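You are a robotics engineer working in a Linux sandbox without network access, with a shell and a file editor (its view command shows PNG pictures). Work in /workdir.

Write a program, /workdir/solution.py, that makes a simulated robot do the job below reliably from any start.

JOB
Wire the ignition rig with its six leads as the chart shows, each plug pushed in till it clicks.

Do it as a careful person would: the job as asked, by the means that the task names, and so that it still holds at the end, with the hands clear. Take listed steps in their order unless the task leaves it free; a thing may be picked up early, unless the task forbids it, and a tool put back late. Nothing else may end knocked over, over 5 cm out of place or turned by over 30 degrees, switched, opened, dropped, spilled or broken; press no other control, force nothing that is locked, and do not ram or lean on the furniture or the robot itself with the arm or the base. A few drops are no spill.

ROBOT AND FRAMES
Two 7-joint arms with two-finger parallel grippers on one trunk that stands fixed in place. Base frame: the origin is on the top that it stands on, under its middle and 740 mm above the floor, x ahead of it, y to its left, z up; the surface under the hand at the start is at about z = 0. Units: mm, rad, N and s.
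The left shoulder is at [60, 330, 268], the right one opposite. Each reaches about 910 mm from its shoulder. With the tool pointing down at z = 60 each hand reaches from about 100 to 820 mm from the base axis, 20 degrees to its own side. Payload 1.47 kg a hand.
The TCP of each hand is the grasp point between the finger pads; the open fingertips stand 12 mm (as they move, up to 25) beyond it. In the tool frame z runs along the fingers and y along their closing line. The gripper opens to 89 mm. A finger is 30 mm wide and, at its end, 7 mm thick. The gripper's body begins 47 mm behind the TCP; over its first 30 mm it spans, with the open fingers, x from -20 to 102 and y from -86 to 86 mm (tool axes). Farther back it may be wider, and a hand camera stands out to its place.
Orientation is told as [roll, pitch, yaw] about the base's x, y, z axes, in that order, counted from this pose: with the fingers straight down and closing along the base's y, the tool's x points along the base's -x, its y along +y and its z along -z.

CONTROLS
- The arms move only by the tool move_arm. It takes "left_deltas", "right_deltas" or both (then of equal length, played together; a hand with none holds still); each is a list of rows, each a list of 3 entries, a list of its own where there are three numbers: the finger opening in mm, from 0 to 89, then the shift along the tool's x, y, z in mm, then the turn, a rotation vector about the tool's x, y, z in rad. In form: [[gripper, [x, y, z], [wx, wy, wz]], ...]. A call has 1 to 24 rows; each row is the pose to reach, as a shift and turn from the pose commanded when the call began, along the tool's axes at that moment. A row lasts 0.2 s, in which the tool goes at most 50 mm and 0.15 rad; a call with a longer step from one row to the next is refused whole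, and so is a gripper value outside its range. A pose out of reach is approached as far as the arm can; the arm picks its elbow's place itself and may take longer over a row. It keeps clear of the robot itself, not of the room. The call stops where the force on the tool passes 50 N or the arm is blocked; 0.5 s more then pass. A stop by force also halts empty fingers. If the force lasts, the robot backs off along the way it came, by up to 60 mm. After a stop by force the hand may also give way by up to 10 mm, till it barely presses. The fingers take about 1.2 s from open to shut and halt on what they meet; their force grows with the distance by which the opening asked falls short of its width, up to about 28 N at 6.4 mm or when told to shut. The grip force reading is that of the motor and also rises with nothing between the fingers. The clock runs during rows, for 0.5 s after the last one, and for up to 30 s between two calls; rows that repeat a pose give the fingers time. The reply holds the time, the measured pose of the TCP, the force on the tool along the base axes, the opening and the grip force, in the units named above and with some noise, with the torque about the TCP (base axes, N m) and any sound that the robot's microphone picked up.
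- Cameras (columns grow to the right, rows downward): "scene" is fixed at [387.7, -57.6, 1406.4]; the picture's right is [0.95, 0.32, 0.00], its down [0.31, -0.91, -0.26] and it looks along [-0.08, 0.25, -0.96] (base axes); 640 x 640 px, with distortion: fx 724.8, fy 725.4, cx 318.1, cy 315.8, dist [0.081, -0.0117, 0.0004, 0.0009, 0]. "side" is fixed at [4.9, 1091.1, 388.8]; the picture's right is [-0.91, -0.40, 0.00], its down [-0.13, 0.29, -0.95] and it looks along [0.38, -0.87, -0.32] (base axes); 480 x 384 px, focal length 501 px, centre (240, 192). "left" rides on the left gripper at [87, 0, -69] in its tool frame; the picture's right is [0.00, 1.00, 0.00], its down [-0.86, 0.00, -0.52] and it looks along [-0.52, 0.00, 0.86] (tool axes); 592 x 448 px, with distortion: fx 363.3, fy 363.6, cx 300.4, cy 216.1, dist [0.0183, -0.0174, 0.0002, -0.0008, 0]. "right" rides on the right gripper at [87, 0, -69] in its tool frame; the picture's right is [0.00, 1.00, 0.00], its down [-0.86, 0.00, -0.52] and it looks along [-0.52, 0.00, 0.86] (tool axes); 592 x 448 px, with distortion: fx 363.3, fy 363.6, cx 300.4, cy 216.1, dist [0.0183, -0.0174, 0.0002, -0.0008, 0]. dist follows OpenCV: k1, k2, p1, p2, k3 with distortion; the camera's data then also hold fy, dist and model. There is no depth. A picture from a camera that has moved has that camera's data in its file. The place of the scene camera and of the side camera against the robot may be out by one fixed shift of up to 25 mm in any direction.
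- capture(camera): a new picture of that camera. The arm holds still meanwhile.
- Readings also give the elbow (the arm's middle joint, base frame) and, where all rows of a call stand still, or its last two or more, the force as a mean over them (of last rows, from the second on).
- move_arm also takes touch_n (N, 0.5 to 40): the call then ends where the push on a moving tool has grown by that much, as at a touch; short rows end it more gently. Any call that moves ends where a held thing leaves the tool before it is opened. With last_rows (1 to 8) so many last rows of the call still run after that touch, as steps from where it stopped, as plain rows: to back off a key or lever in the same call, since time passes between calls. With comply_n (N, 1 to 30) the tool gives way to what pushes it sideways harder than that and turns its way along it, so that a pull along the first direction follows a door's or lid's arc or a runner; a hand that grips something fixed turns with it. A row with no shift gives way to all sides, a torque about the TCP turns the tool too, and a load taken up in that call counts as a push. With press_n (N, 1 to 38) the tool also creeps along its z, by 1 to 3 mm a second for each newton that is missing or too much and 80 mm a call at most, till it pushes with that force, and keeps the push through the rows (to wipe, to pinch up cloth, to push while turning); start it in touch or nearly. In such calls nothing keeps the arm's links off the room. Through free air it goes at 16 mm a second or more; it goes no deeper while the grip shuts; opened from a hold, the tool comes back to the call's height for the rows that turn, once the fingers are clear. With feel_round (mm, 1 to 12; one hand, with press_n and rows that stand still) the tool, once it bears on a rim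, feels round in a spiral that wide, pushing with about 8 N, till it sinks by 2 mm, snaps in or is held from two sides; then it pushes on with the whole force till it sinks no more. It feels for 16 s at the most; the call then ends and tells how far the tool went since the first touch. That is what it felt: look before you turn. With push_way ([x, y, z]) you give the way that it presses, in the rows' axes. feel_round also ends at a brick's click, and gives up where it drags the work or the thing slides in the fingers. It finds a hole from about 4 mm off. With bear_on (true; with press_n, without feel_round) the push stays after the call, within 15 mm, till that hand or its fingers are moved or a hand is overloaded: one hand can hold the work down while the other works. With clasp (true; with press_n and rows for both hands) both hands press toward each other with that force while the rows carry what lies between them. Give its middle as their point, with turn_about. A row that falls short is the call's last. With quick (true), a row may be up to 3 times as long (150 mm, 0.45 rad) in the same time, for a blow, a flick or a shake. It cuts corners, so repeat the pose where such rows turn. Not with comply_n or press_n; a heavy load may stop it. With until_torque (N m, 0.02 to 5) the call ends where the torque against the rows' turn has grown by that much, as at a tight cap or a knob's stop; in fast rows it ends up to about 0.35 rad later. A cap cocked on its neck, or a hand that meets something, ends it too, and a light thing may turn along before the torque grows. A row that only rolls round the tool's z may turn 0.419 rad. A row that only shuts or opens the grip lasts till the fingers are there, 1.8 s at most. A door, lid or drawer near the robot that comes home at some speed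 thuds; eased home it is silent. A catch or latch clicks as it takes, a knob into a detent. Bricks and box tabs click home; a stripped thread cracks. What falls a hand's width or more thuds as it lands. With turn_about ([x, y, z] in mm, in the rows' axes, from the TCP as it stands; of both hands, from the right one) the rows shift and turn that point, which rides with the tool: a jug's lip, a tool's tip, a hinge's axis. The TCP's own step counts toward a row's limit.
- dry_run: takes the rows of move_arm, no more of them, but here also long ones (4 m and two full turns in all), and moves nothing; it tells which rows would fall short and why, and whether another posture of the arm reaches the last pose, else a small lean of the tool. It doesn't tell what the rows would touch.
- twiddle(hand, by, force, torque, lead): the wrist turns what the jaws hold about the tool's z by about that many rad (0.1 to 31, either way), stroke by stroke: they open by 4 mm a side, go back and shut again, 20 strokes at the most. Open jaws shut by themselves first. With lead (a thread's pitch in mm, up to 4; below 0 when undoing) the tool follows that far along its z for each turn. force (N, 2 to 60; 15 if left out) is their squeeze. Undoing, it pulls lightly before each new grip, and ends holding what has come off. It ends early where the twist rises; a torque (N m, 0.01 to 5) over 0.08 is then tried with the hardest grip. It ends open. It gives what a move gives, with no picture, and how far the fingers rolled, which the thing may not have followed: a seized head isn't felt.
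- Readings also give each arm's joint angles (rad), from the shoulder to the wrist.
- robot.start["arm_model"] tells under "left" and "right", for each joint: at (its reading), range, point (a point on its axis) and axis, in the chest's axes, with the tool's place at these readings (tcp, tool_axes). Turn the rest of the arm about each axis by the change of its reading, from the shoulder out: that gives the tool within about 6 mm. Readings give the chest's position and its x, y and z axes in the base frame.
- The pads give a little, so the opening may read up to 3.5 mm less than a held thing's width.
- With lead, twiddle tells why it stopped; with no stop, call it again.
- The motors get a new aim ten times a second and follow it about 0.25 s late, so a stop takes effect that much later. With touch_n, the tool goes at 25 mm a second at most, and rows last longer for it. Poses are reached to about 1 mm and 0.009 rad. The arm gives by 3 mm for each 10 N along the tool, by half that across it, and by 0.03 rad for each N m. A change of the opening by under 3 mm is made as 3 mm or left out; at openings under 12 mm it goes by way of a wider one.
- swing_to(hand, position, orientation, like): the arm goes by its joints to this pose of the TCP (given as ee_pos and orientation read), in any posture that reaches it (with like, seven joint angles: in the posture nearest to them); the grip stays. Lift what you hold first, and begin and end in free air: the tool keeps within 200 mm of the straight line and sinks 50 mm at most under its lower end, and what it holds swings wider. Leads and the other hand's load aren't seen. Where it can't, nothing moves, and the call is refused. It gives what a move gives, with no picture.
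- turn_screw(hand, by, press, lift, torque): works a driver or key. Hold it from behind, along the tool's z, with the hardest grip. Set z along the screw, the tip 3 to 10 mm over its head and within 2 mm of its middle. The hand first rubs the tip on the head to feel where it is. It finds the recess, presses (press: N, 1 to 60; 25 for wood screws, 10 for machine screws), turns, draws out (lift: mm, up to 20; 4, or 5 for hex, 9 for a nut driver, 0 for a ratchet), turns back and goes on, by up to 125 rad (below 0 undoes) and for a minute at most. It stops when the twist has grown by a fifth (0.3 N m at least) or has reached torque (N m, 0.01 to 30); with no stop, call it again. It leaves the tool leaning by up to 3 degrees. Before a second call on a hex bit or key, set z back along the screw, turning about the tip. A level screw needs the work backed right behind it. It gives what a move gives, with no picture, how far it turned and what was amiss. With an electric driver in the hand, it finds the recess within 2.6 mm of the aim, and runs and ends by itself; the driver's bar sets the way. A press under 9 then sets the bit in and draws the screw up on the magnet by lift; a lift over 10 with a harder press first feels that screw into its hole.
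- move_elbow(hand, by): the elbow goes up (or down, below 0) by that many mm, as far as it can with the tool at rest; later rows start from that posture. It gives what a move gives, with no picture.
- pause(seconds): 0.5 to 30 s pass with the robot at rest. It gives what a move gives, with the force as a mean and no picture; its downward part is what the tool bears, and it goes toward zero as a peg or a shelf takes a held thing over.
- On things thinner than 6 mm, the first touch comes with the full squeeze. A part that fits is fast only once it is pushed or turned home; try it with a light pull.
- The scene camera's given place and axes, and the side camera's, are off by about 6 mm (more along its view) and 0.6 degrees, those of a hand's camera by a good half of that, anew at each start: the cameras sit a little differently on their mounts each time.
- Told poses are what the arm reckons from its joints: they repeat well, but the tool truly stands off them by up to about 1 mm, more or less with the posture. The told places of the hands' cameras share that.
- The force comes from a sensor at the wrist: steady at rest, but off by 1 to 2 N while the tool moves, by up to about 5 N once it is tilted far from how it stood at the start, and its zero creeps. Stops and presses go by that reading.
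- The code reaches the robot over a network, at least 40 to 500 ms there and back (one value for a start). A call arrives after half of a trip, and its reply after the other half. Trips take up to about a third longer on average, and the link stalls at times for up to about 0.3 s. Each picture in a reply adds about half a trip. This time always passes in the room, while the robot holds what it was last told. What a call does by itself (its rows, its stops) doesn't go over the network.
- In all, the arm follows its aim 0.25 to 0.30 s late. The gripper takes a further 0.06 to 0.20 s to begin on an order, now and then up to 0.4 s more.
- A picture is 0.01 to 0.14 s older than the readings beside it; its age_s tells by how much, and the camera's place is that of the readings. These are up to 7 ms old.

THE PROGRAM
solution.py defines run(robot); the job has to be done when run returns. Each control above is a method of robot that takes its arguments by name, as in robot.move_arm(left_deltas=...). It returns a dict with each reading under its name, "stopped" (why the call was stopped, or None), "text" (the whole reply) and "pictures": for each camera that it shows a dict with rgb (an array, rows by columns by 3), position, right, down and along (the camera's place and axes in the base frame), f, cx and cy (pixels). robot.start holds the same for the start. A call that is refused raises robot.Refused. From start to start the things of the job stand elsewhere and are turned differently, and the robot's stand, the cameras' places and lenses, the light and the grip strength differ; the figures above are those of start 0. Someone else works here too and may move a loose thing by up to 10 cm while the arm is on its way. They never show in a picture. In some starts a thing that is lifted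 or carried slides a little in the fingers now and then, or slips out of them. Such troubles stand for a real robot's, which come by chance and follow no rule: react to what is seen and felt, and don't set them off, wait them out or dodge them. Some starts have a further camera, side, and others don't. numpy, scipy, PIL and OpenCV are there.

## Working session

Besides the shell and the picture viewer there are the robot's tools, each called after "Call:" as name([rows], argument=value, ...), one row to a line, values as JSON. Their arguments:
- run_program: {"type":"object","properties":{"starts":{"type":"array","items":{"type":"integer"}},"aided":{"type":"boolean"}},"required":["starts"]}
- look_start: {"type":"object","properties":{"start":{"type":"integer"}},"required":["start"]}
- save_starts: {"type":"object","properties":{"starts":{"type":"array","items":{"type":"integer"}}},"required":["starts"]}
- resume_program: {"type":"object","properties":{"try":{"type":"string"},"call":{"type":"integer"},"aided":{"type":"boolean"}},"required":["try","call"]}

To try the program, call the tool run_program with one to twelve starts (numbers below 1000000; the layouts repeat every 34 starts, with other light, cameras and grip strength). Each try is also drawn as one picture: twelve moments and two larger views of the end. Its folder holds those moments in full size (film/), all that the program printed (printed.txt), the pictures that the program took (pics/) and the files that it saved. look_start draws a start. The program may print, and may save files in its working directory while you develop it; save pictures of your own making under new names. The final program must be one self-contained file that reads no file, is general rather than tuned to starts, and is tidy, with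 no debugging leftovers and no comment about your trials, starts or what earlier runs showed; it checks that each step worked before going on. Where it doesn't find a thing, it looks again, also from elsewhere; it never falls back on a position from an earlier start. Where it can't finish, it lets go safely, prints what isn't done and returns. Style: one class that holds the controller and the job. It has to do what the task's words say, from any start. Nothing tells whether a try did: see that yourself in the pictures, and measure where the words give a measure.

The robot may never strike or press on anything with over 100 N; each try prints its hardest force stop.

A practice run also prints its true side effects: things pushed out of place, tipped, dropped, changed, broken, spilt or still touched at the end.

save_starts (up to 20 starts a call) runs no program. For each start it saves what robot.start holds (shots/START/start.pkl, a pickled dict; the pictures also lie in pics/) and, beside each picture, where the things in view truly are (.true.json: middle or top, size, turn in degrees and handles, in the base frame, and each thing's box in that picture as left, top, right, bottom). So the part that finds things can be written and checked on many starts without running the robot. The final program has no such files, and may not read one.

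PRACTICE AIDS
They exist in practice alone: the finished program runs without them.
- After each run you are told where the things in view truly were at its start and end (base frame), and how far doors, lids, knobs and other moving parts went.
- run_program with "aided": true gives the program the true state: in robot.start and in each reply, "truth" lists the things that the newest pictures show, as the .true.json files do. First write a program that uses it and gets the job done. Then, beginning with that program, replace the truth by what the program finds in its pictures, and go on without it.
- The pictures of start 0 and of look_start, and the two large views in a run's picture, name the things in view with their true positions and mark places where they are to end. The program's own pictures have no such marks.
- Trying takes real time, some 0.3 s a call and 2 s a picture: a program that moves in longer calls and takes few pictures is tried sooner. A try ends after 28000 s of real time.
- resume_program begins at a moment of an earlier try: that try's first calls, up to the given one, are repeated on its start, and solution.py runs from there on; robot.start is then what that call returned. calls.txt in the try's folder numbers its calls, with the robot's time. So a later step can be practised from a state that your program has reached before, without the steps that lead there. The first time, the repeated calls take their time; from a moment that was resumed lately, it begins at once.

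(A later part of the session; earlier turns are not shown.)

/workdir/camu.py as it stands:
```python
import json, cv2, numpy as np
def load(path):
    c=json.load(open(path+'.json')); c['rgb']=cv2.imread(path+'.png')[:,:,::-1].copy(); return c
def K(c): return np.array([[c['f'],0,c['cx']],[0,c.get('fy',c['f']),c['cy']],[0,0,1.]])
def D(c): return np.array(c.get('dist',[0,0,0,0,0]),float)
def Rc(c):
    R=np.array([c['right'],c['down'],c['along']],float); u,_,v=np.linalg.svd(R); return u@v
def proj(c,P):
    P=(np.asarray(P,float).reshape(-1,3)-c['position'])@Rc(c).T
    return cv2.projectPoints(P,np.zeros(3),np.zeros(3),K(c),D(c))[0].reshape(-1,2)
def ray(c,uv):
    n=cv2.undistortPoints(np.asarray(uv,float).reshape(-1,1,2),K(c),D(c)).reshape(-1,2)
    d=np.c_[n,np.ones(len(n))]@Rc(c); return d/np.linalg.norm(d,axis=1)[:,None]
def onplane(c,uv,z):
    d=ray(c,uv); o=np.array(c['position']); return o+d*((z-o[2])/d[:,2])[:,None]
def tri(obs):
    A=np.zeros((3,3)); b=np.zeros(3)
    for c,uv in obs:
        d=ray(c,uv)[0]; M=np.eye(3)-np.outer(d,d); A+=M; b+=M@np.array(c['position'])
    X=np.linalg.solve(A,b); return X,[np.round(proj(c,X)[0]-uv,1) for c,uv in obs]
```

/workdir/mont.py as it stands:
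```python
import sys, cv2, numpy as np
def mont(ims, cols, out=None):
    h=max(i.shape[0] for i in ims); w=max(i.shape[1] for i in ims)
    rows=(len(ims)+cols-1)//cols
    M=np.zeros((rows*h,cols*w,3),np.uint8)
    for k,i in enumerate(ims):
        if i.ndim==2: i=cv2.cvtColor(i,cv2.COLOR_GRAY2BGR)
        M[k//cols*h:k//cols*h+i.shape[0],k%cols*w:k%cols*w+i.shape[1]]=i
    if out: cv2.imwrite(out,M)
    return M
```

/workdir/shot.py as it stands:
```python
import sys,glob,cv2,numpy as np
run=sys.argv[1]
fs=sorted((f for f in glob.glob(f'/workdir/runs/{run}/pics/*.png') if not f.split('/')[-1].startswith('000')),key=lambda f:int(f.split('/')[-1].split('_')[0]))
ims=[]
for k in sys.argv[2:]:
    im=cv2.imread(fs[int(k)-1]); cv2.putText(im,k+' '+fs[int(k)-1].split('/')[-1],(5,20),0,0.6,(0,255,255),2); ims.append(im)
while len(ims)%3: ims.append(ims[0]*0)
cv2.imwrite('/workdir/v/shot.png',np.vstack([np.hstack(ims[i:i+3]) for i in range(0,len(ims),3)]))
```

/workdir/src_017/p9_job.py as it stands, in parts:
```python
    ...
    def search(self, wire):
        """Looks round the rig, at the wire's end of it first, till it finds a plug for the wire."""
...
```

```bash
cd /workdir; cat dev.py; python t_why.py 017 66 418 orange A; grep -E "SNAP" <(for s in 48 57 59 62 64; do python t_press.py 017 3,4,SW $s; done) | sed 's/.*\(.\{95\}\)$/\1/'
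```

```text
import glob,pickle,json,time,sys,re,numpy as np,cv2
from camu import load
from mont import mont
def source(): return ''.join(open(f).read() for f in sorted(glob.glob('/workdir/src/p*.py')))
exec(compile(source(),'src_all','exec'))
class Fake:
    class Refused(Exception): pass
    def __init__(s,n): s.start=pickle.load(open(f'/workdir/shots/{n}/start.pkl','rb'))
def offline(n): return Wiring(Fake(n))
def pics(w,run,cam='*'):
    out={}
    for f in sorted(glob.glob(f'/workdir/runs/{run}/pics/*_{cam}.png')):
        k=f.split('/')[-1][:-4]; out[k]=w.make_view(k.split('_')[1],load(f[:-4]))
    return out
np.set_printoptions(precision=2,suppress=True,linewidth=200)
def restore(run,n,k):
    w=offline(n); d=pickle.load(open(f'/workdir/runs/{run}_start{n}/stock_{k:03d}.pkl','rb'))
    w.rig,w.mount,w.chart,w.loose,w.seated,w.cords,J=d[:7]
    w.parked={h:w.parking(h) for h in HANDS}
    w.state=dict(w.state)
    for h in HANDS: w.state[h+'_joint angles']=J[h]
    w.active=max(HANDS,key=lambda h:abs(J[h]-w.parked[h])[:6].max())
    return w
def desc(w,p): return '%s %s az %.0f pitch %.0f'%(p.colour,w.to_rig(p.front).round(),(np.degrees(np.arctan2(p.axis[1],p.axis[0])-w.rig[3])+180)%360-180,np.degrees(np.arcsin(-p.axis[2])))
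_restore=restore
def restore(run,n,k):
    w=_restore(run,n,k); d=pickle.load(open(f'/workdir/runs/{run}_start{n}/stock_{k:03d}.pkl','rb'))
    w.circuit={a:b for p in (('B','1'),('A','2'),('D','3'),('C','4'),('battery','3V'),('switch','SW')) for a,b in (p,p[::-1])}
    if len(d)>7: w.failures=d[8]
    if len(d)>9: w.spent=d[9]
    for p in w.loose:
        if not hasattr(p,'tail'):
            p.tail=p.front-(BOOT_END+6*np.arange(24))[:,None]*p.axis
            for c in w.cords:
                if w.holds(c.ends,p): p.tail=(c.points if c.ends[0] is p else c.points[::-1])[:24]
    return w
def pdesc(w,x): return '%s %s slant %.0f lean %.0f back %.0f twist %.0f to %s cost %.1f'%(x.hand,w.to_rig(x.plug.front).round(),np.degrees(x.hold.slant),np.degrees(np.arcsin(x.hold.frame[2,2])),x.hold.back,np.degrees(x.twist),x.goal.socket or desc(w,Item(colour='',front=x.goal.front,axis=x.goal.axis)),x.cost)
def files(run,n): return sorted((f for f in glob.glob(f'/workdir/runs/{run}_start{n}/pics/*.png') if '/000_' not in f),key=lambda f:int(f.split('/')[-1].split('_')[0]))
def views_at(w,run,n,k,c=3): return [w.make_view(f[:-4].split('_')[-1],load(f[:-4])) for f in files(run,n)[k-c:k]]
['orange [-95. 218.   7.] az 17 pitch 10', 'orange [-122.  105.    7.] az 90 pitch 0'] chart [188.8   50.42   0.05   0.56]
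direct 0
shift 0
cord 8
   slant 90 back 154 cost 2.0 [('right', 5, np.float64(-80.0), np.float64(0.33), np.float64(-81.0))]
   slant -90 back 154 cost 2.0 [('right', 3, np.float64(-80.0), np.float64(0.29), np.float64(-81.0))]
   slant 90 back 178 cost 2.1 [('right', 5, np.float64(-78.0), np.float64(0.54), np.float64(-82.0))]
   slant -90 back 178 cost 2.1 [('right', 4, np.float64(-81.0), np.float64(0.54), np.float64(-82.0))]
   slant 90 back 130 cost 2.3 []
   slant -90 back 130 cost 2.3 []
   slant 90 back 178 cost 2.5 []
   slant -90 back 178 cost 2.5 []
spots 24
direct 0
shift 0
cord 16
   slant 90 back 130 cost 1.4 [('right', 4, np.float64(-72.0), np.float64(0.64), np.float64(-70.0))]
   slant -90 back 130 cost 1.4 [('right', 6, np.float64(-73.0), np.float64(0.79), np.float64(-70.0))]
   slant -90 back 82 cost 1.4 [('right', 5, np.float64(-34.0), np.float64(0.87), np.float64(-35.0))]
   slant -90 back 106 cost 1.4 [('right', 7, np.float64(-70.0), np.float64(0.9), np.float64(-56.0))]
   slant 90 back 154 cost 1.7 [('right', 3, np.float64(-79.0), np.float64(0.29), np.float64(-70.0))]
   slant -90 back 154 cost 1.7 [('right', 5, np.float64(-79.0), np.float64(0.65), np.float64(-70.0))]
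   slant 90 back 106 cost 1.8 [('right', 5, np.float64(-56.0), np.float64(0.9), np.float64(-56.0))]
   slant 90 back 154 cost 2.1 [('right', 5, np.float64(-142.0), np.float64(0.36), np.float64(-166.0))]
   slant -90 back 154 cost 2.1 [('right', 4, np.float64(-142.0), np.float64(0.76), np.float64(-166.0))]
   slant 90 back 178 cost 2.1 [('right', 6, np.float64(-80.0), np.float64(0.5), np.float64(-75.0))]
spots 27
    0 0.0s []
    0 0.1s []
    0 11.8s []
    0 0.0s []
m(-0.4 0.2 -0.6) p87 P(0,0) d7.9 7.1:-0 7.2:4 6.9:9 6.6:12 6.2:13 5.3:16 4.4:16 SNAP 0.4:9 True
.6:5 8.5:3 8.0:6 8.0:9 7.7:12 7.2:16 6.3:15 5.1:16 3.5:16 SNAP 2.4:19 RISE 1.93(0.37,p120) True
  m(0.2 0.1 -0.2) p142 P(0,0) d2.6 1.1:2 0.7:6 -0.0:7 6.3:7 5.6:9 5.0:11 4.5:14 SNAP 0.9:8 True
:3 7.6:6 7.6:11 6.9:12 6.3:14 5.0:14 3.0:14 3.0:14 2.7:13 SNAP 2.0:15 RISE 1.32(0.53,p126) True
5:2 7.3:4 6.8:8 6.3:10 6.0:11 4.8:14 4.7:14 3.3:14 2.6:16 SNAP 1.6:16 RISE 1.62(0.32,p179) True
1.1:2 0.9:5 -0.2:6 6.1:6 5.8:7 5.3:9 5.1:15 4.9:18 4.4:18 SNAP 1.1:15 RISE 0.63(0.36,p204) True
1 0.1 0.8) p122 P(0,0) d6.1 8.9:-2 8.7:0 7.7:3 7.2:5 6.3:8 5.6:11 5.1:11 4.4:12 SNAP 0.8:7 True
2:0 6.4:3 6.0:9 5.7:10 4.7:13 3.1:12 3.0:10 2.7:13 2.2:16 SNAP 1.8:20 RISE 1.68(0.50,p166) True
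    m(0.4 1.0 0.0) p197 P(0,0) d3.8 6.2:-2 6.1:3 5.6:8 5.1:9 4.6:12 3.9:15 SNAP 0.5:8 True
.2:0 7.7:3 6.5:4 6.6:6 6.5:8 6.5:10 5.5:11 5.1:13 4.3:14 3.8:16 3.7:18 3.5:20 SNAP -0.3:16 True
:8 6.6:9 6.3:11 5.5:12 4.9:13 4.5:15 2.9:15 2.7:16 2.2:18 SNAP 0.7:19 RISE 2.8(0.57,p146) AGAIN
8 6.0:10 5.1:10 5.1:12 3.2:13 3.3:12 2.8:14 2.7:17 2.5:19 SNAP 1.8:20 RISE 2.43(0.53,p150) True
6:8 -0.6:9 5.7:9 5.3:9 5.3:12 4.9:14 4.5:15 2.9:15 1.9:17 SNAP 1.2:18 RISE 2.94(0.36,p217) True
0.0 -0.7) p117 P(0,0) d7.7 7.3:0 7.0:6 7.3:9 7.1:12 6.9:16 6.6:15 5.9:17 4.8:18 SNAP 0.4:9 True
0.7:0 -0.2:2 11.1:2 10.4:5 9.7:7 7.1:4 6.9:7 6.5:10 5.4:11 4.9:15 4.7:14 4.4:14 SNAP 1.5:9 True
4 4.1:14 4.0:14 2.8:13 2.6:12 2.3:13 2.0:14 2.0:11 1.6:16 SNAP 1.3:17 RISE 0.78(0.43,p160) True
```

```bash
cd /workdir; python shot.py 017_start66 410 413 416 419 422 424; grep -E "plan |RESULT|NO PLAN|AGAIN|SLID|GONE|LIFTED|heard|ODD|CAUGHT|Not done|stop: \['[^s]" runs/017_start62/printed.txt | cut -c1-190 | head -40
```

```text
  26.1 plan left orange [193. 271.   7.] to B slant 35 lean -0 twist 0 back 22 height 110 cost 0.5 (hold 0.5)
  80.9    heard snap
  81.7 RESULT B True 13.2
 101.1 plan left orange [128. 242.   7.] to [ 67. 308.   9.] slant 90 lean -0 twist 23 back 33 height 50 cost 5.1 (hold 0.5)
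 140.9 plan left orange [128. 241.   7.] to [ 67. 308.   9.] slant -90 lean 0 twist 23 back 33 height 50 cost 7.6 (hold 0.5)
 170.4 RESULT None True 13.2
 188.5 plan left orange [ 66. 306.   7.] to 1 slant 45 lean 0 twist -130 back 24 height 110 cost 2.0 (hold 0.9)
 237.4    heard snap
 238.3 RESULT 1 True 12.8
 243.1    CAUGHT 0 0 0 [289.7 250.8 115.3]
 245.5    CAUGHT -40 0 0 [289.2 251.2 120.3]
 248.9    CAUGHT 0 40 0 [294.1 241.  123. ]
 252.4    CAUGHT 0 -40 0 [278.3 247.2 123.2]
 271.5 plan left orange [  8. 266.   7.] to A slant 35 lean 0 twist 10 back 22 height 110 cost 0.7 (hold 0.5)
 324.0    heard snap
 324.8 RESULT A True 13.2
 342.7 plan left orange [-38. 227.   9.] to 2 slant 55 lean 0 twist -200 back 28 height 110 cost 3.0 (hold 0.9)
 387.2 RESULT 2 False 14.1
 418.4 plan left orange [-31. 223.   8.] to 2 slant -65 lean 0 twist -100 back 30 height 110 cost 2.7 (hold 1.7)
 453.7 plan left orange [-31. 223.   8.] to 2 slant -65 lean 20 twist -120 back 30 height 110 cost 3.0 (hold 2.0)
 514.3    heard snap
 515.1 RESULT 2 True 13.2
 534.3 plan left red [-98. 295.   7.] to battery slant 35 lean 0 twist 70 back 22 height 110 cost 1.0 (hold 0.5)
 579.8    heard snap
 580.6 RESULT battery True 13.2
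 600.1 plan left red [-154.  270.    7.] to [-38. 385.   9.] slant 90 lean 0 twist -35 back 33 height 50 cost 4.1 (hold 0.5)
 639.2 RESULT None True 12.8
 660.0 plan left red [-42. 372.   7.] to 3V slant 45 lean -0 twist 20 back 24 height 110 cost 2.9 (hold 0.8)
 703.7    heard snap
 704.5 RESULT 3V True 13.2
 731.2 plan left orange [   2. -238.    7.] to C slant 35 lean 0 twist -20 back 22 height 110 cost 0.6 (hold 0.5)
 778.2    AGAIN False
 813.7    heard snap
 814.5 RESULT C True 13.2
 834.1 plan right orange [  55. -226.    7.] to 4 slant -55 lean -0 twist -30 back 28 height 134 cost 3.4 (hold 1.1)
 900.9    AGAIN False
 919.8    SLID
 946.6    heard snap
 947.4 RESULT 4 True 13.2
 955.1    CAUGHT 0 0 0 [286.9 163.2 140.2]
```

View /workdir/v/shot.png

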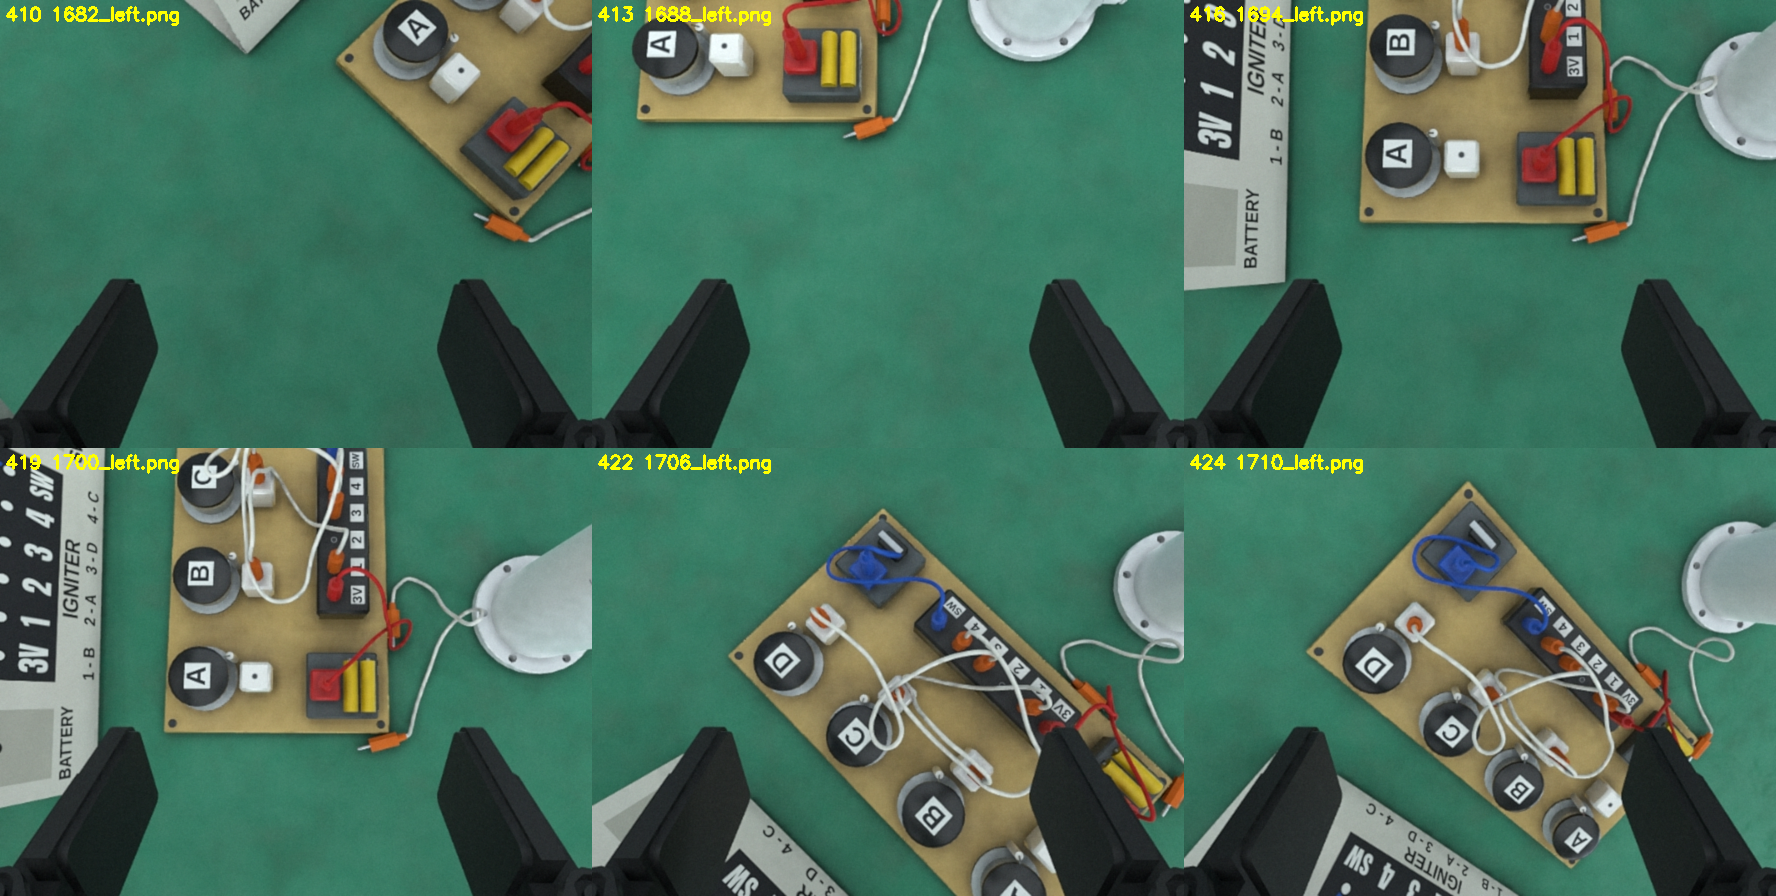

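```bash
cd /workdir; awk '$1>=342 && $1<=420' runs/017_start62/printed.txt | grep -vE "swing|   cord|   plug" | cut -c1-220; grep -E "seated A" runs/017_start62/printed.txt | cut -c1-80; for s in 52 57; do grep -n -B7 -A3 "ODD STOP" runs/017_start$s/printed.txt | grep -vE "   cord|   plug|seated" | cut -c1-260; done
```

```text
 342.7    refined [330.09 250.01  -0.39   0.05] [ 3.51 -0.13  0.05 -1.94 -2.66  0.37]
 342.7    seated B [ 0.06 -0.13  0.51] 1.00 3 0
 342.7    seated 1 [-0.03 -0.05  1.27] 0.98 2 0
 342.7    seated A [0.03 0.17 0.97] 0.82 3 0
 342.7 plan left orange [-38. 227.   9.] to 2 slant 55 lean 0 twist -200 back 28 height 110 cost 3.0 (hold 0.9)
 368.0    seen 45 [-0.12 -0.22 -0.29] [ 0.64 -0.46] support 0.88 2 pic 50
 370.2    seen 14 [-0.17 -0.03  0.01] [-0.26 -0.01] support 0.92 3 pic 51
 373.1    at plug [-0.05 -0.5   0.43] [-0.1 -0.4  0.1]
 374.6    width 14.1 28.1
 385.9    in hand [-0.88 -0.   -0.31] 0.42 [-1.16 -2.04 -0.58] [-3. -1.] 0.48 14.1 pic 52
 387.2 RESULT 2 False 14.1
 410.6 look left [-13. 181.  21.] cost 0.6
 418.4    refined [330.07 250.04  -0.43  -0.09] [ 3.5  -0.15  0.08 -2.04 -2.69  0.53]
 418.4    seated B [ 0.16 -0.39 -0.46] 0.94 3 0
 418.4    seated 1 [-0.35 -0.35 -0.31] 0.93 3 0
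 418.4    seated A [ 0.22 -0.11  1.96] 0.82 3 0
 418.4 plan left orange [-31. 223.   8.] to 2 slant -65 lean 0 twist -100 back 30 height 110 cost 2.7 (hold 1.7)
 342.7    seated A [0.03 0.17 0.97] 0.82 3 0
 418.4    seated A [ 0.22 -0.11  1.96] 0.82 3 0
 453.7    seated A [ 0.   -0.44  2.54] 0.87 3 0
 534.3    seated A [0.01 0.02 2.98] 0.82 3 0
 600.1    seated A [-0.01  0.01  3.1 ] 0.90 3 0
 660.0    seated A [ 0.09 -0.3   1.89] 0.91 3 0
 722.7    seated A [ 0.34 -0.3   2.83] 0.93 3 0
1894.5    seated A [0.08 0.15 3.61] 0.80 3 0
403-1043.4 plan left red [-66. 285.   7.] to battery slant 55 lean 0 twist 160 back 28 height 170 cost 2.8 (hold 1.3)
404-1050.0    swing left [-1.59  0.14  0.52  2.22  0.22  1.35 -2.75] off [ 0.03 -0.   -0.03  0.    0.01  0.   -0.01] 
405-1052.9    seen 45 [ 0.52 -0.    0.12] [ 0.  -0.2] support 0.85 2 pic 119
406-1054.9    seen 14 [-0.16  0.    0.01] [-0.   -0.06] support 0.88 3 pic 120
407-1057.6    at plug [ 0.36 -0.54 -0.25] [-0.3  1.4 -0.1]
408-1059.0    width 4.4 25.8
409:1061.0    ODD STOP [] [-0.3  1.3 -0.2] [-0.04  2.56  5.35] [-1.51  0.3   0.45  2.35  0.19  1.07 -2.75]
410:1063.2    ODD STOP [] [-0.3  1.5 -0.6] [ 0.07 -2.5  -5.23] [-1.51  0.22  0.46  2.32  0.21  1.17 -2.76]
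411-1072.9 look left [-66. 285.   4.] cost 0.9
412-1074.7    swing left [-0.83  0.15 -0.35  1.84  0.28  1.78 -2.8 ] off [-0.01 -0.    0.01  0.   -0.   -0.    0.  ] 
--
677-1634.0    press 5.5 [ 1.1 -1.5 15.8] [40. 42.] [0.9 0.3]
678-1635.3    press 5.5 [ 1.9 -2.4 16.7] [76. 22.] [1.7 1.1]
679-1636.8    press 4.9 [ 1.1 -2.1 15.7] [48. 36.] [3.2 1.5]
680-1638.2    press 4.8 [ 2.7 -2.9 15.1] [72. 47.] [4.2 2.3]
681-1639.6    press 3.2 [ 2.8 -3.8 18.7] [-1358.  -547.] [5.6 3.2]
682-1641.0    press 3.5 [ 4.  -4.6 12.4] [107.  74.] [3.6 1.2]
683-1642.4    press 2.5 [ 3.5 -4.3 10.3] [96. 61.] [5.6 2.7]
684:1643.7    ODD STOP ['stops so far: 1, the hardest at 50 N', 'stopped in row 4 (left hand): the force on the tool passed its limit at 50 N (the readings are from after the stop); the commanded pose is now the measured one'] [ 7.  -1.6 10.2] [ 8.3  -6.22 11.
685-1643.7    press 4.8 [ 7.3 -2.5  9.5] [-842.    5.] [7.5 3.9]
686:1644.3    ODD STOP ['stops so far: 2, the hardest at 54 N', 'stopped in row 1 (left hand): the force on the tool passed its limit at 54 N (the readings are from after the stop); the commanded pose is now the measured one'] [-1.6  2.3  1.4] [-4.06  0.39 -4.
687-1644.3    press 0.5 [-1.3  1.4  0.7] [-144. -151.] [5.5 4. ]
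688-1645.7    press -0.9 [0.1 0.  0.3] [-28. -30.] [3.5 2. ]
689-1646.5    rise [0.   0.   5.15] 0.10 1 pic 190 []
--
848-2028.1    swing right [-0.79 -0.95  0.    2.15  0.    1.95 -0.58] off [-0.03 -0.    0.01  0.    0.01  0.   -0.02] 
849-2029.7    swing left [ 1.37 -0.68 -0.12  2.28  0.5   1.37 -2.11] off [-0.01  0.    0.    0.    0.    0.   -0.01] 
850-2031.6    swing left [ 0.97 -0.06 -0.05  2.58  1.53  0.54 -2.18] off [-0.03  0.    0.02 -0.    0.    0.01 -0.  ] 
851-2034.6    seen 45 [-0.03 -0.   -0.27] [ 0.   -0.02] support 0.88 2 pic 235
852-2036.5    seen 14 [ 0.    0.   -0.05] [-0.   -0.01] support 0.89 3 pic 236
853-2039.2    at plug [ 0.42 -0.16 -0.03] [-0.6  2.4  0.2]
854-2040.5    width 13.3 27.8
855:2044.7    ODD STOP ['stops so far: 2, the hardest at 54 N', 'stopped in row 11 (left hand): the held thing left the tool; the commanded pose is now the measured one'] [-0.6  2.2 -0.1] [   2.45 -133.41  -23.31] [ 0.93 -0.16  0.04  2.52  1.32  0.53 -1.87]
856-2044.7 RESULT SW False 0.0
857-2052.3 look left [ -51. -248.   57.] cost 0.4
858-2054.3    swing left [ 0.94 -0.98 -0.4   2.74  0.23  0.94 -1.02] off [-0.01  0.    0.01  0.    0.01 -0.   -0.01] 
```

```bash
cd /workdir; cat > t_seat.py <<'E'
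import sys,re,glob,numpy as np,collections
allv=[]
for run in sys.argv[1:]:
  for d in sorted(glob.glob(f'runs/{run}_start*')):
    S=collections.defaultdict(list)
    for l in open(d+'/printed.txt'):
        m=re.search(r'RESULT (\w+) True',l)
        if m: S[m[1]]=[]
        m=re.search(r'seated (\w+) \[(.*?)\] (\S+) (\d)',l)
        if m and float(m[3])>0.6 and int(m[4])>=2: S[m[1]].append(float(m[2].split()[2]))
    s=''
    for so,v in S.items():
        if so=='None': continue
        allv.append((so,len(v),np.median(v[-3:]) if v else np.nan))
        if not v: s+=' %s:-'%so
        elif np.median(v[-3:])>0.9 or v[-1]>1.4: s+=' %s:%s'%(so,[round(x,1) for x in v[-5:]])
    print(d[5:],s)
a=np.array([x[2] for x in allv]); print(np.nanmean(a),np.nanstd(a),np.nanpercentile(a,[5,25,50,75,90,95]))
E
python t_seat.py 012 017; cat src/p3_plugs.py | sed -n '/def fit_plug/,/def settled/p'
```

```text
012_start36  B:[0.8, 0.5, 0.3, 1.1, 0.9] A:[1.6, 2.3, 1.7, 2.2, -0.8] battery:- switch:-
012_start42  B:[0.7, 1.0, 1.5, 0.5, 1.5] A:[0.6, 1.9, 1.2, 1.1, 1.6] 2:[1.2, 1.7, 1.1, 1.2, 1.2] battery:- switch:-
012_start43  battery:-
012_start46  A:[3.5, 2.4, 3.4, 2.7, 1.8] 2:[2.0, -1.3, -0.1, 0.7, 1.4] battery:- switch:-
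012_start47  B:[0.0, 0.9, 0.3, 2.7, 1.1] C:[0.7, 0.5, -3.2, -3.2, 1.9] D:[1.3, 1.0, 2.0, 2.2, 2.0] switch:[1.1] battery:- 3V:[-0.9, -0.9, 2.8]
012_start49  3V:[1.3, 4.4, 0.0, 1.2] switch:-
012_start50  B:[0.6, 1.1, 0.8, 1.9, 1.6] switch:-
012_start51  2:[-0.2, 0.1, 0.3, 0.2, 1.4] battery:- 3V:[0.5, -0.8, 0.6, 0.0, 1.5] 3:[0.3, -0.6, 1.6] switch:-
012_start53  1:[-0.3, -0.5, 0.1, 0.2, 1.8] battery:- switch:[1.2]
012_start54  3V:[0.8, 0.4, -0.2, 1.8] C:[0.8, 0.9, 1.4, 0.8, 1.8] switch:-
012_start56  battery:[1.4] switch:-
012_start58  4:[2.8, 2.4, 3.0, 1.8, 3.0] SW:[1.7, 1.4, 1.4, 0.7, 1.4]
017_start44  battery:-
017_start48  battery:- 3:[0.5, 2.0, 1.6, 1.1] switch:-
017_start52  B:[2.0, 0.8, 2.1, 1.7, 3.1] 1:[-1.1, 0.1, 1.0, 0.7, 1.7] A:[0.7, 1.0, 1.8, 2.1, 3.3] 2:[-0.8, 0.8, 1.4, 0.9, 2.2] battery:- C:[0.2, 0.1, 1.4, 0.7, 2.1] 4:[-0.4, -0.0, 0.6, 0.5, 1.8] 3:[-0.8, -0.2, 0.5, 0.2, 2.0] switch:- SW:[0.2, -0.5, 0.8, 1.8] 3V:[-0.9, 0.1, 1.6]
017_start55  battery:- switch:-
017_start57  B:[-0.9, 0.5, 1.3, 1.2, 0.4] 1:[-0.6, 1.1, 1.2, 1.1, -1.3] A:[0.9, 0.6, 1.0, 1.1, 0.2] 2:[0.8, 0.9, 1.0, 0.9, 0.0] C:[1.0, 0.5, 1.2, -0.1, 1.1] 4:[3.0, 2.1, 2.7, 3.4, 2.9] D:[2.0, 1.3, 1.7, 1.5, 1.6] 3:[2.4, 1.5, 2.6, 2.8, 2.3] switch:- SW:[1.8, 2.0]
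017_start59  battery:- 3:[0.7, 1.3, 1.4, 1.4, 1.1]
017_start60  3:[0.2, 1.2, 1.0] switch:-
017_start61  switch:-
017_start62  B:[-0.3, 0.7, 0.7, 1.0, 1.0] 1:[1.4, 1.4, 0.8, 1.7, 1.5] A:[3.0, 3.1, 1.9, 2.8, 3.6] 2:[2.1, 0.7, -0.4, 1.5, 1.5] battery:[0.9] 3:[2.9, 2.5, 2.5, 2.4] switch:- SW:[3.4, 2.2, 2.8]
017_start63  3V:[0.8, 1.6, 2.0, 1.1] switch:-
017_start64  battery:- C:[1.5, 0.3, -0.5, 1.0, 1.1] 3:[1.5, 1.7, -0.1] switch:-
017_start66  A:[1.9] C:[0.6, 0.6, 2.7, 1.2, 1.3] switch:[2.1, 0.6]
0.23443359374999997 0.8827719412609975 [-1.0625 -0.3725  0.205   0.7125  1.36    1.64  ]
    def fit_plug(self, views, colour, front, axis, side=None, trust=(8.0, 0.5), bounds=None):
        """Fits a plug's outline to the pictures, from a guess that is good to about trust (mm, rad).

        With side (the normal of a flat that is known) the eight flats are modelled, else a cylinder.
        bounds(front, axis) gives further misses to keep small."""
        first = self.across(axis)[0] if side is None else self.unit(side - (side @ axis) * axis)
        guess = np.array([axis, first, np.cross(axis, first)])
        middle = front - axis * BODY_LENGTH / 2
        weights = np.r_[np.full(3, 1 / trust[0]), np.full(2, 1 / trust[1]), 3.0]

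        def pose(x):
            frame = guess @ self.turn(x[3:5] @ guess[1:]).T
            return middle + x[:3] + frame[0] * BODY_LENGTH / 2, frame

        def misses(x):
            place, frame = pose(x)
            errors = [((self.project(view, place + points @ frame) - pixels) * normals).sum(1) + x[5]
                      for view, (points, normals, pixels, _) in zip(views, edges)]
            return np.concatenate(errors + [x * weights, bounds(place, frame[0]) if bounds else []])

        x = np.zeros(6)
        for reach in (5, 3, 1.5):
            edges = [self.outline_edges(view, colour, *pose(x), side is not None, reach) for view in views]
            counts = np.cumsum([len(edge[0]) for edge in edges])
            for _ in range(4):
                errors = misses(x)
                slopes = np.stack([(misses(x + step) - errors) / 1e-3 for step in np.eye(6) * 1e-3], 1)
                weight = np.where(np.arange(len(errors)) < counts[-1], 1 / (1 + (errors / (0.35 * reach)) ** 2), 1)
                x = x - np.linalg.solve(slopes.T @ (slopes * weight[:, None]), slopes.T @ (errors * weight))
        hits = [part.sum() for part in np.split(abs(misses(x)) < 1.0, counts)]
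        shares = sorted((hit / edge[3] for hit, edge in zip(hits, edges) if edge[3] >= 15), reverse=True)
        place, frame = pose(x)
        return Item(colour=colour, front=place, axis=frame[0], views=len(shares),
                    support=float(np.mean(shares[:max(2, len(shares) - 1)])) if shares else 0.0)

    def settled(self, views, plug):
```

```bash
cd /workdir; grep -H "LIFTED" runs/01[27]_start*/printed.txt | sed 's/np.float64//g; s/\([0-9]\.[0-9]\)[0-9]*/\1/g' | cut -c1-260; for f in $(grep -l LIFTED runs/01[27]_start*/printed.txt | head -3); do echo $f; grep -B150 "LIFTED" $f | grep -E "look|rise" | cut -c1-90 | tail -42; done
```

```text
(no output)
```

```bash
cd /workdir; cat > t_tw.py <<'E'
import sys,re,glob,numpy as np,collections
R=[]
for run in sys.argv[1:]:
  for d in sorted(glob.glob(f'runs/{run}_start*')):
    cur=None
    for l in open(d+'/printed.txt'):
        m=re.search(r'(\S+) plan (\w+) (\w+) \[(.*?)\] to (\w+|\[.*?\]) slant (-?\d+) lean (-?\d+) twist (-?\d+) back (\d+) height (\d+) cost (\S+)',l)
        if m: cur=dict(d=d[5:],t=m[1],col=m[3],frm=m[4],to=m[5],sl=int(m[6]),lean=int(m[7]),tw=int(m[8]),back=int(m[9]),h=int(m[10]),cost=float(m[11]),ev=[],res=None); R.append(cur)
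        if cur is None: continue
        if 'heard pop' in l and 'AGAIN' not in cur['ev'] and float(cur['frm'].split()[2])<38: cur['ev'].append('pop')
        for k in ('CAUGHT','GONE','SLID','AGAIN','left the tool'):
            if k in l and k not in cur['ev'] and not (k=='SLID' and 'AGAIN' in cur['ev']): cur['ev'].append(k)
        if 'RESULT' in l: cur['res']='True' in l
R=[r for r in R if r['res'] is not None]
for lo,hi in ((0,45),(45,90),(90,130),(130,165),(165,250)):
    S=[r for r in R if lo<=abs(r['tw'])<hi]
    print(lo,hi,len(S),'fail',sum(not r['res'] for r in S),{k:sum(k in r['ev'] for r in S) for k in ('pop','GONE','CAUGHT','SLID','AGAIN','left the tool')})
for r in R:
    if not r['res'] or 'pop' in r['ev'] or 'GONE' in r['ev']: print(r['d'],r['t'],r['col'],r['frm'],'to',r['to'],'sl',r['sl'],'lean',r['lean'],'tw',r['tw'],'back',r['back'],'h',r['h'],'c',r['cost'],r['res'],r['ev'])
E
python t_tw.py 012 017
```

```text
0 45 219 fail 10 {'pop': 0, 'GONE': 0, 'CAUGHT': 5, 'SLID': 6, 'AGAIN': 31, 'left the tool': 2}
45 90 107 fail 4 {'pop': 0, 'GONE': 0, 'CAUGHT': 1, 'SLID': 5, 'AGAIN': 16, 'left the tool': 1}
90 130 49 fail 3 {'pop': 0, 'GONE': 1, 'CAUGHT': 1, 'SLID': 1, 'AGAIN': 6, 'left the tool': 2}
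130 165 34 fail 1 {'pop': 2, 'GONE': 2, 'CAUGHT': 3, 'SLID': 0, 'AGAIN': 8, 'left the tool': 0}
165 250 16 fail 2 {'pop': 0, 'GONE': 0, 'CAUGHT': 0, 'SLID': 1, 'AGAIN': 1, 'left the tool': 0}
012_start42 455.9 orange -35. 262.   7. to 2 sl 45 lean 0 tw -130 back 24 h 110 c 2.4 True ['CAUGHT', 'pop', 'GONE']
012_start42 850.3 red -44. 418.   7. to 3V sl 45 lean 0 tw 10 back 24 h 118 c 3.9 False ['SLID']
012_start47 26.3 orange -20. 311.   8. to B sl -65 lean 0 tw -10 back 30 h 110 c 2.0 False ['AGAIN']
012_start47 393.0 orange  25. -24.  19. to [-229.  148.    9.] sl 90 lean 0 tw -23 back 154 h 110 c 9.1 False []
012_start47 499.3 orange 19. 50. 41. to B sl 35 lean 0 tw 10 back 22 h 110 c 5.7 False ['AGAIN']
012_start47 1218.0 orange 31. 57. 51. to [  9. 386.   9.] sl 90 lean 0 tw 99 back 178 h 110 c 6.7 False ['GONE']
012_start47 1811.4 orange  173. -239.    7. to C sl -55 lean 0 tw 120 back 28 h 110 c 2.8 False ['left the tool']
012_start58 1040.1 orange  -11. -366.    7. to D sl 35 lean 0 tw 80 back 22 h 110 c 3.0 False []
012_start58 1374.6 orange  174. -375.    7. to 3 sl 35 lean 0 tw 70 back 22 h 110 c 1.7 False ['SLID', 'AGAIN', 'left the tool']
012_start58 2170.6 blue -208. -278.    7. to SW sl 45 lean 0 tw 60 back 24 h 110 c 2.1 False ['AGAIN']
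012_start58 2476.1 blue  -18. -317.    7. to SW sl 45 lean 0 tw 10 back 24 h 110 c 1.8 False ['AGAIN']
012_start58 3233.5 orange   19. -150.   41. to D sl 35 lean 0 tw -10 back 22 h 110 c 9.4 False []
017_start52 923.5 red -48. 158.  41. to battery sl 35 lean 0 tw 10 back 22 h 170 c 5.2 False []
017_start52 1564.4 blue   35. -315.    7. to switch sl 45 lean 0 tw -80 back 24 h 170 c 1.5 False ['SLID', 'AGAIN']
017_start52 2022.5 blue  -60. -369.    7. to SW sl 45 lean 0 tw -40 back 24 h 170 c 2.2 False ['left the tool']
017_start62 342.7 orange -38. 227.   9. to 2 sl 55 lean 0 tw -200 back 28 h 110 c 3.0 False []
017_start62 1243.8 blue  -53. -278.    9. to switch sl -55 lean 0 tw -120 back 28 h 110 c 2.8 False ['SLID', 'AGAIN']
017_start63 414.8 red -177.  216.    7. to battery sl 35 lean 0 tw 30 back 22 h 110 c 0.7 False ['AGAIN']
017_start66 106.0 orange  76. 307.   7. to [-183. -141.    9.] sl -70 lean 0 tw 171 back 31 h 110 c 14.3 False []
017_start66 716.5 orange -125.  -31.    7. to [100. 412.   9.] sl 90 lean 23 tw 151 back 178 h 119 c 11.6 False ['pop', 'GONE']
017_start66 920.4 red -48. 158.  41. to battery sl 35 lean 0 tw 0 back 22 h 110 c 0.7 False ['SLID', 'AGAIN']
```

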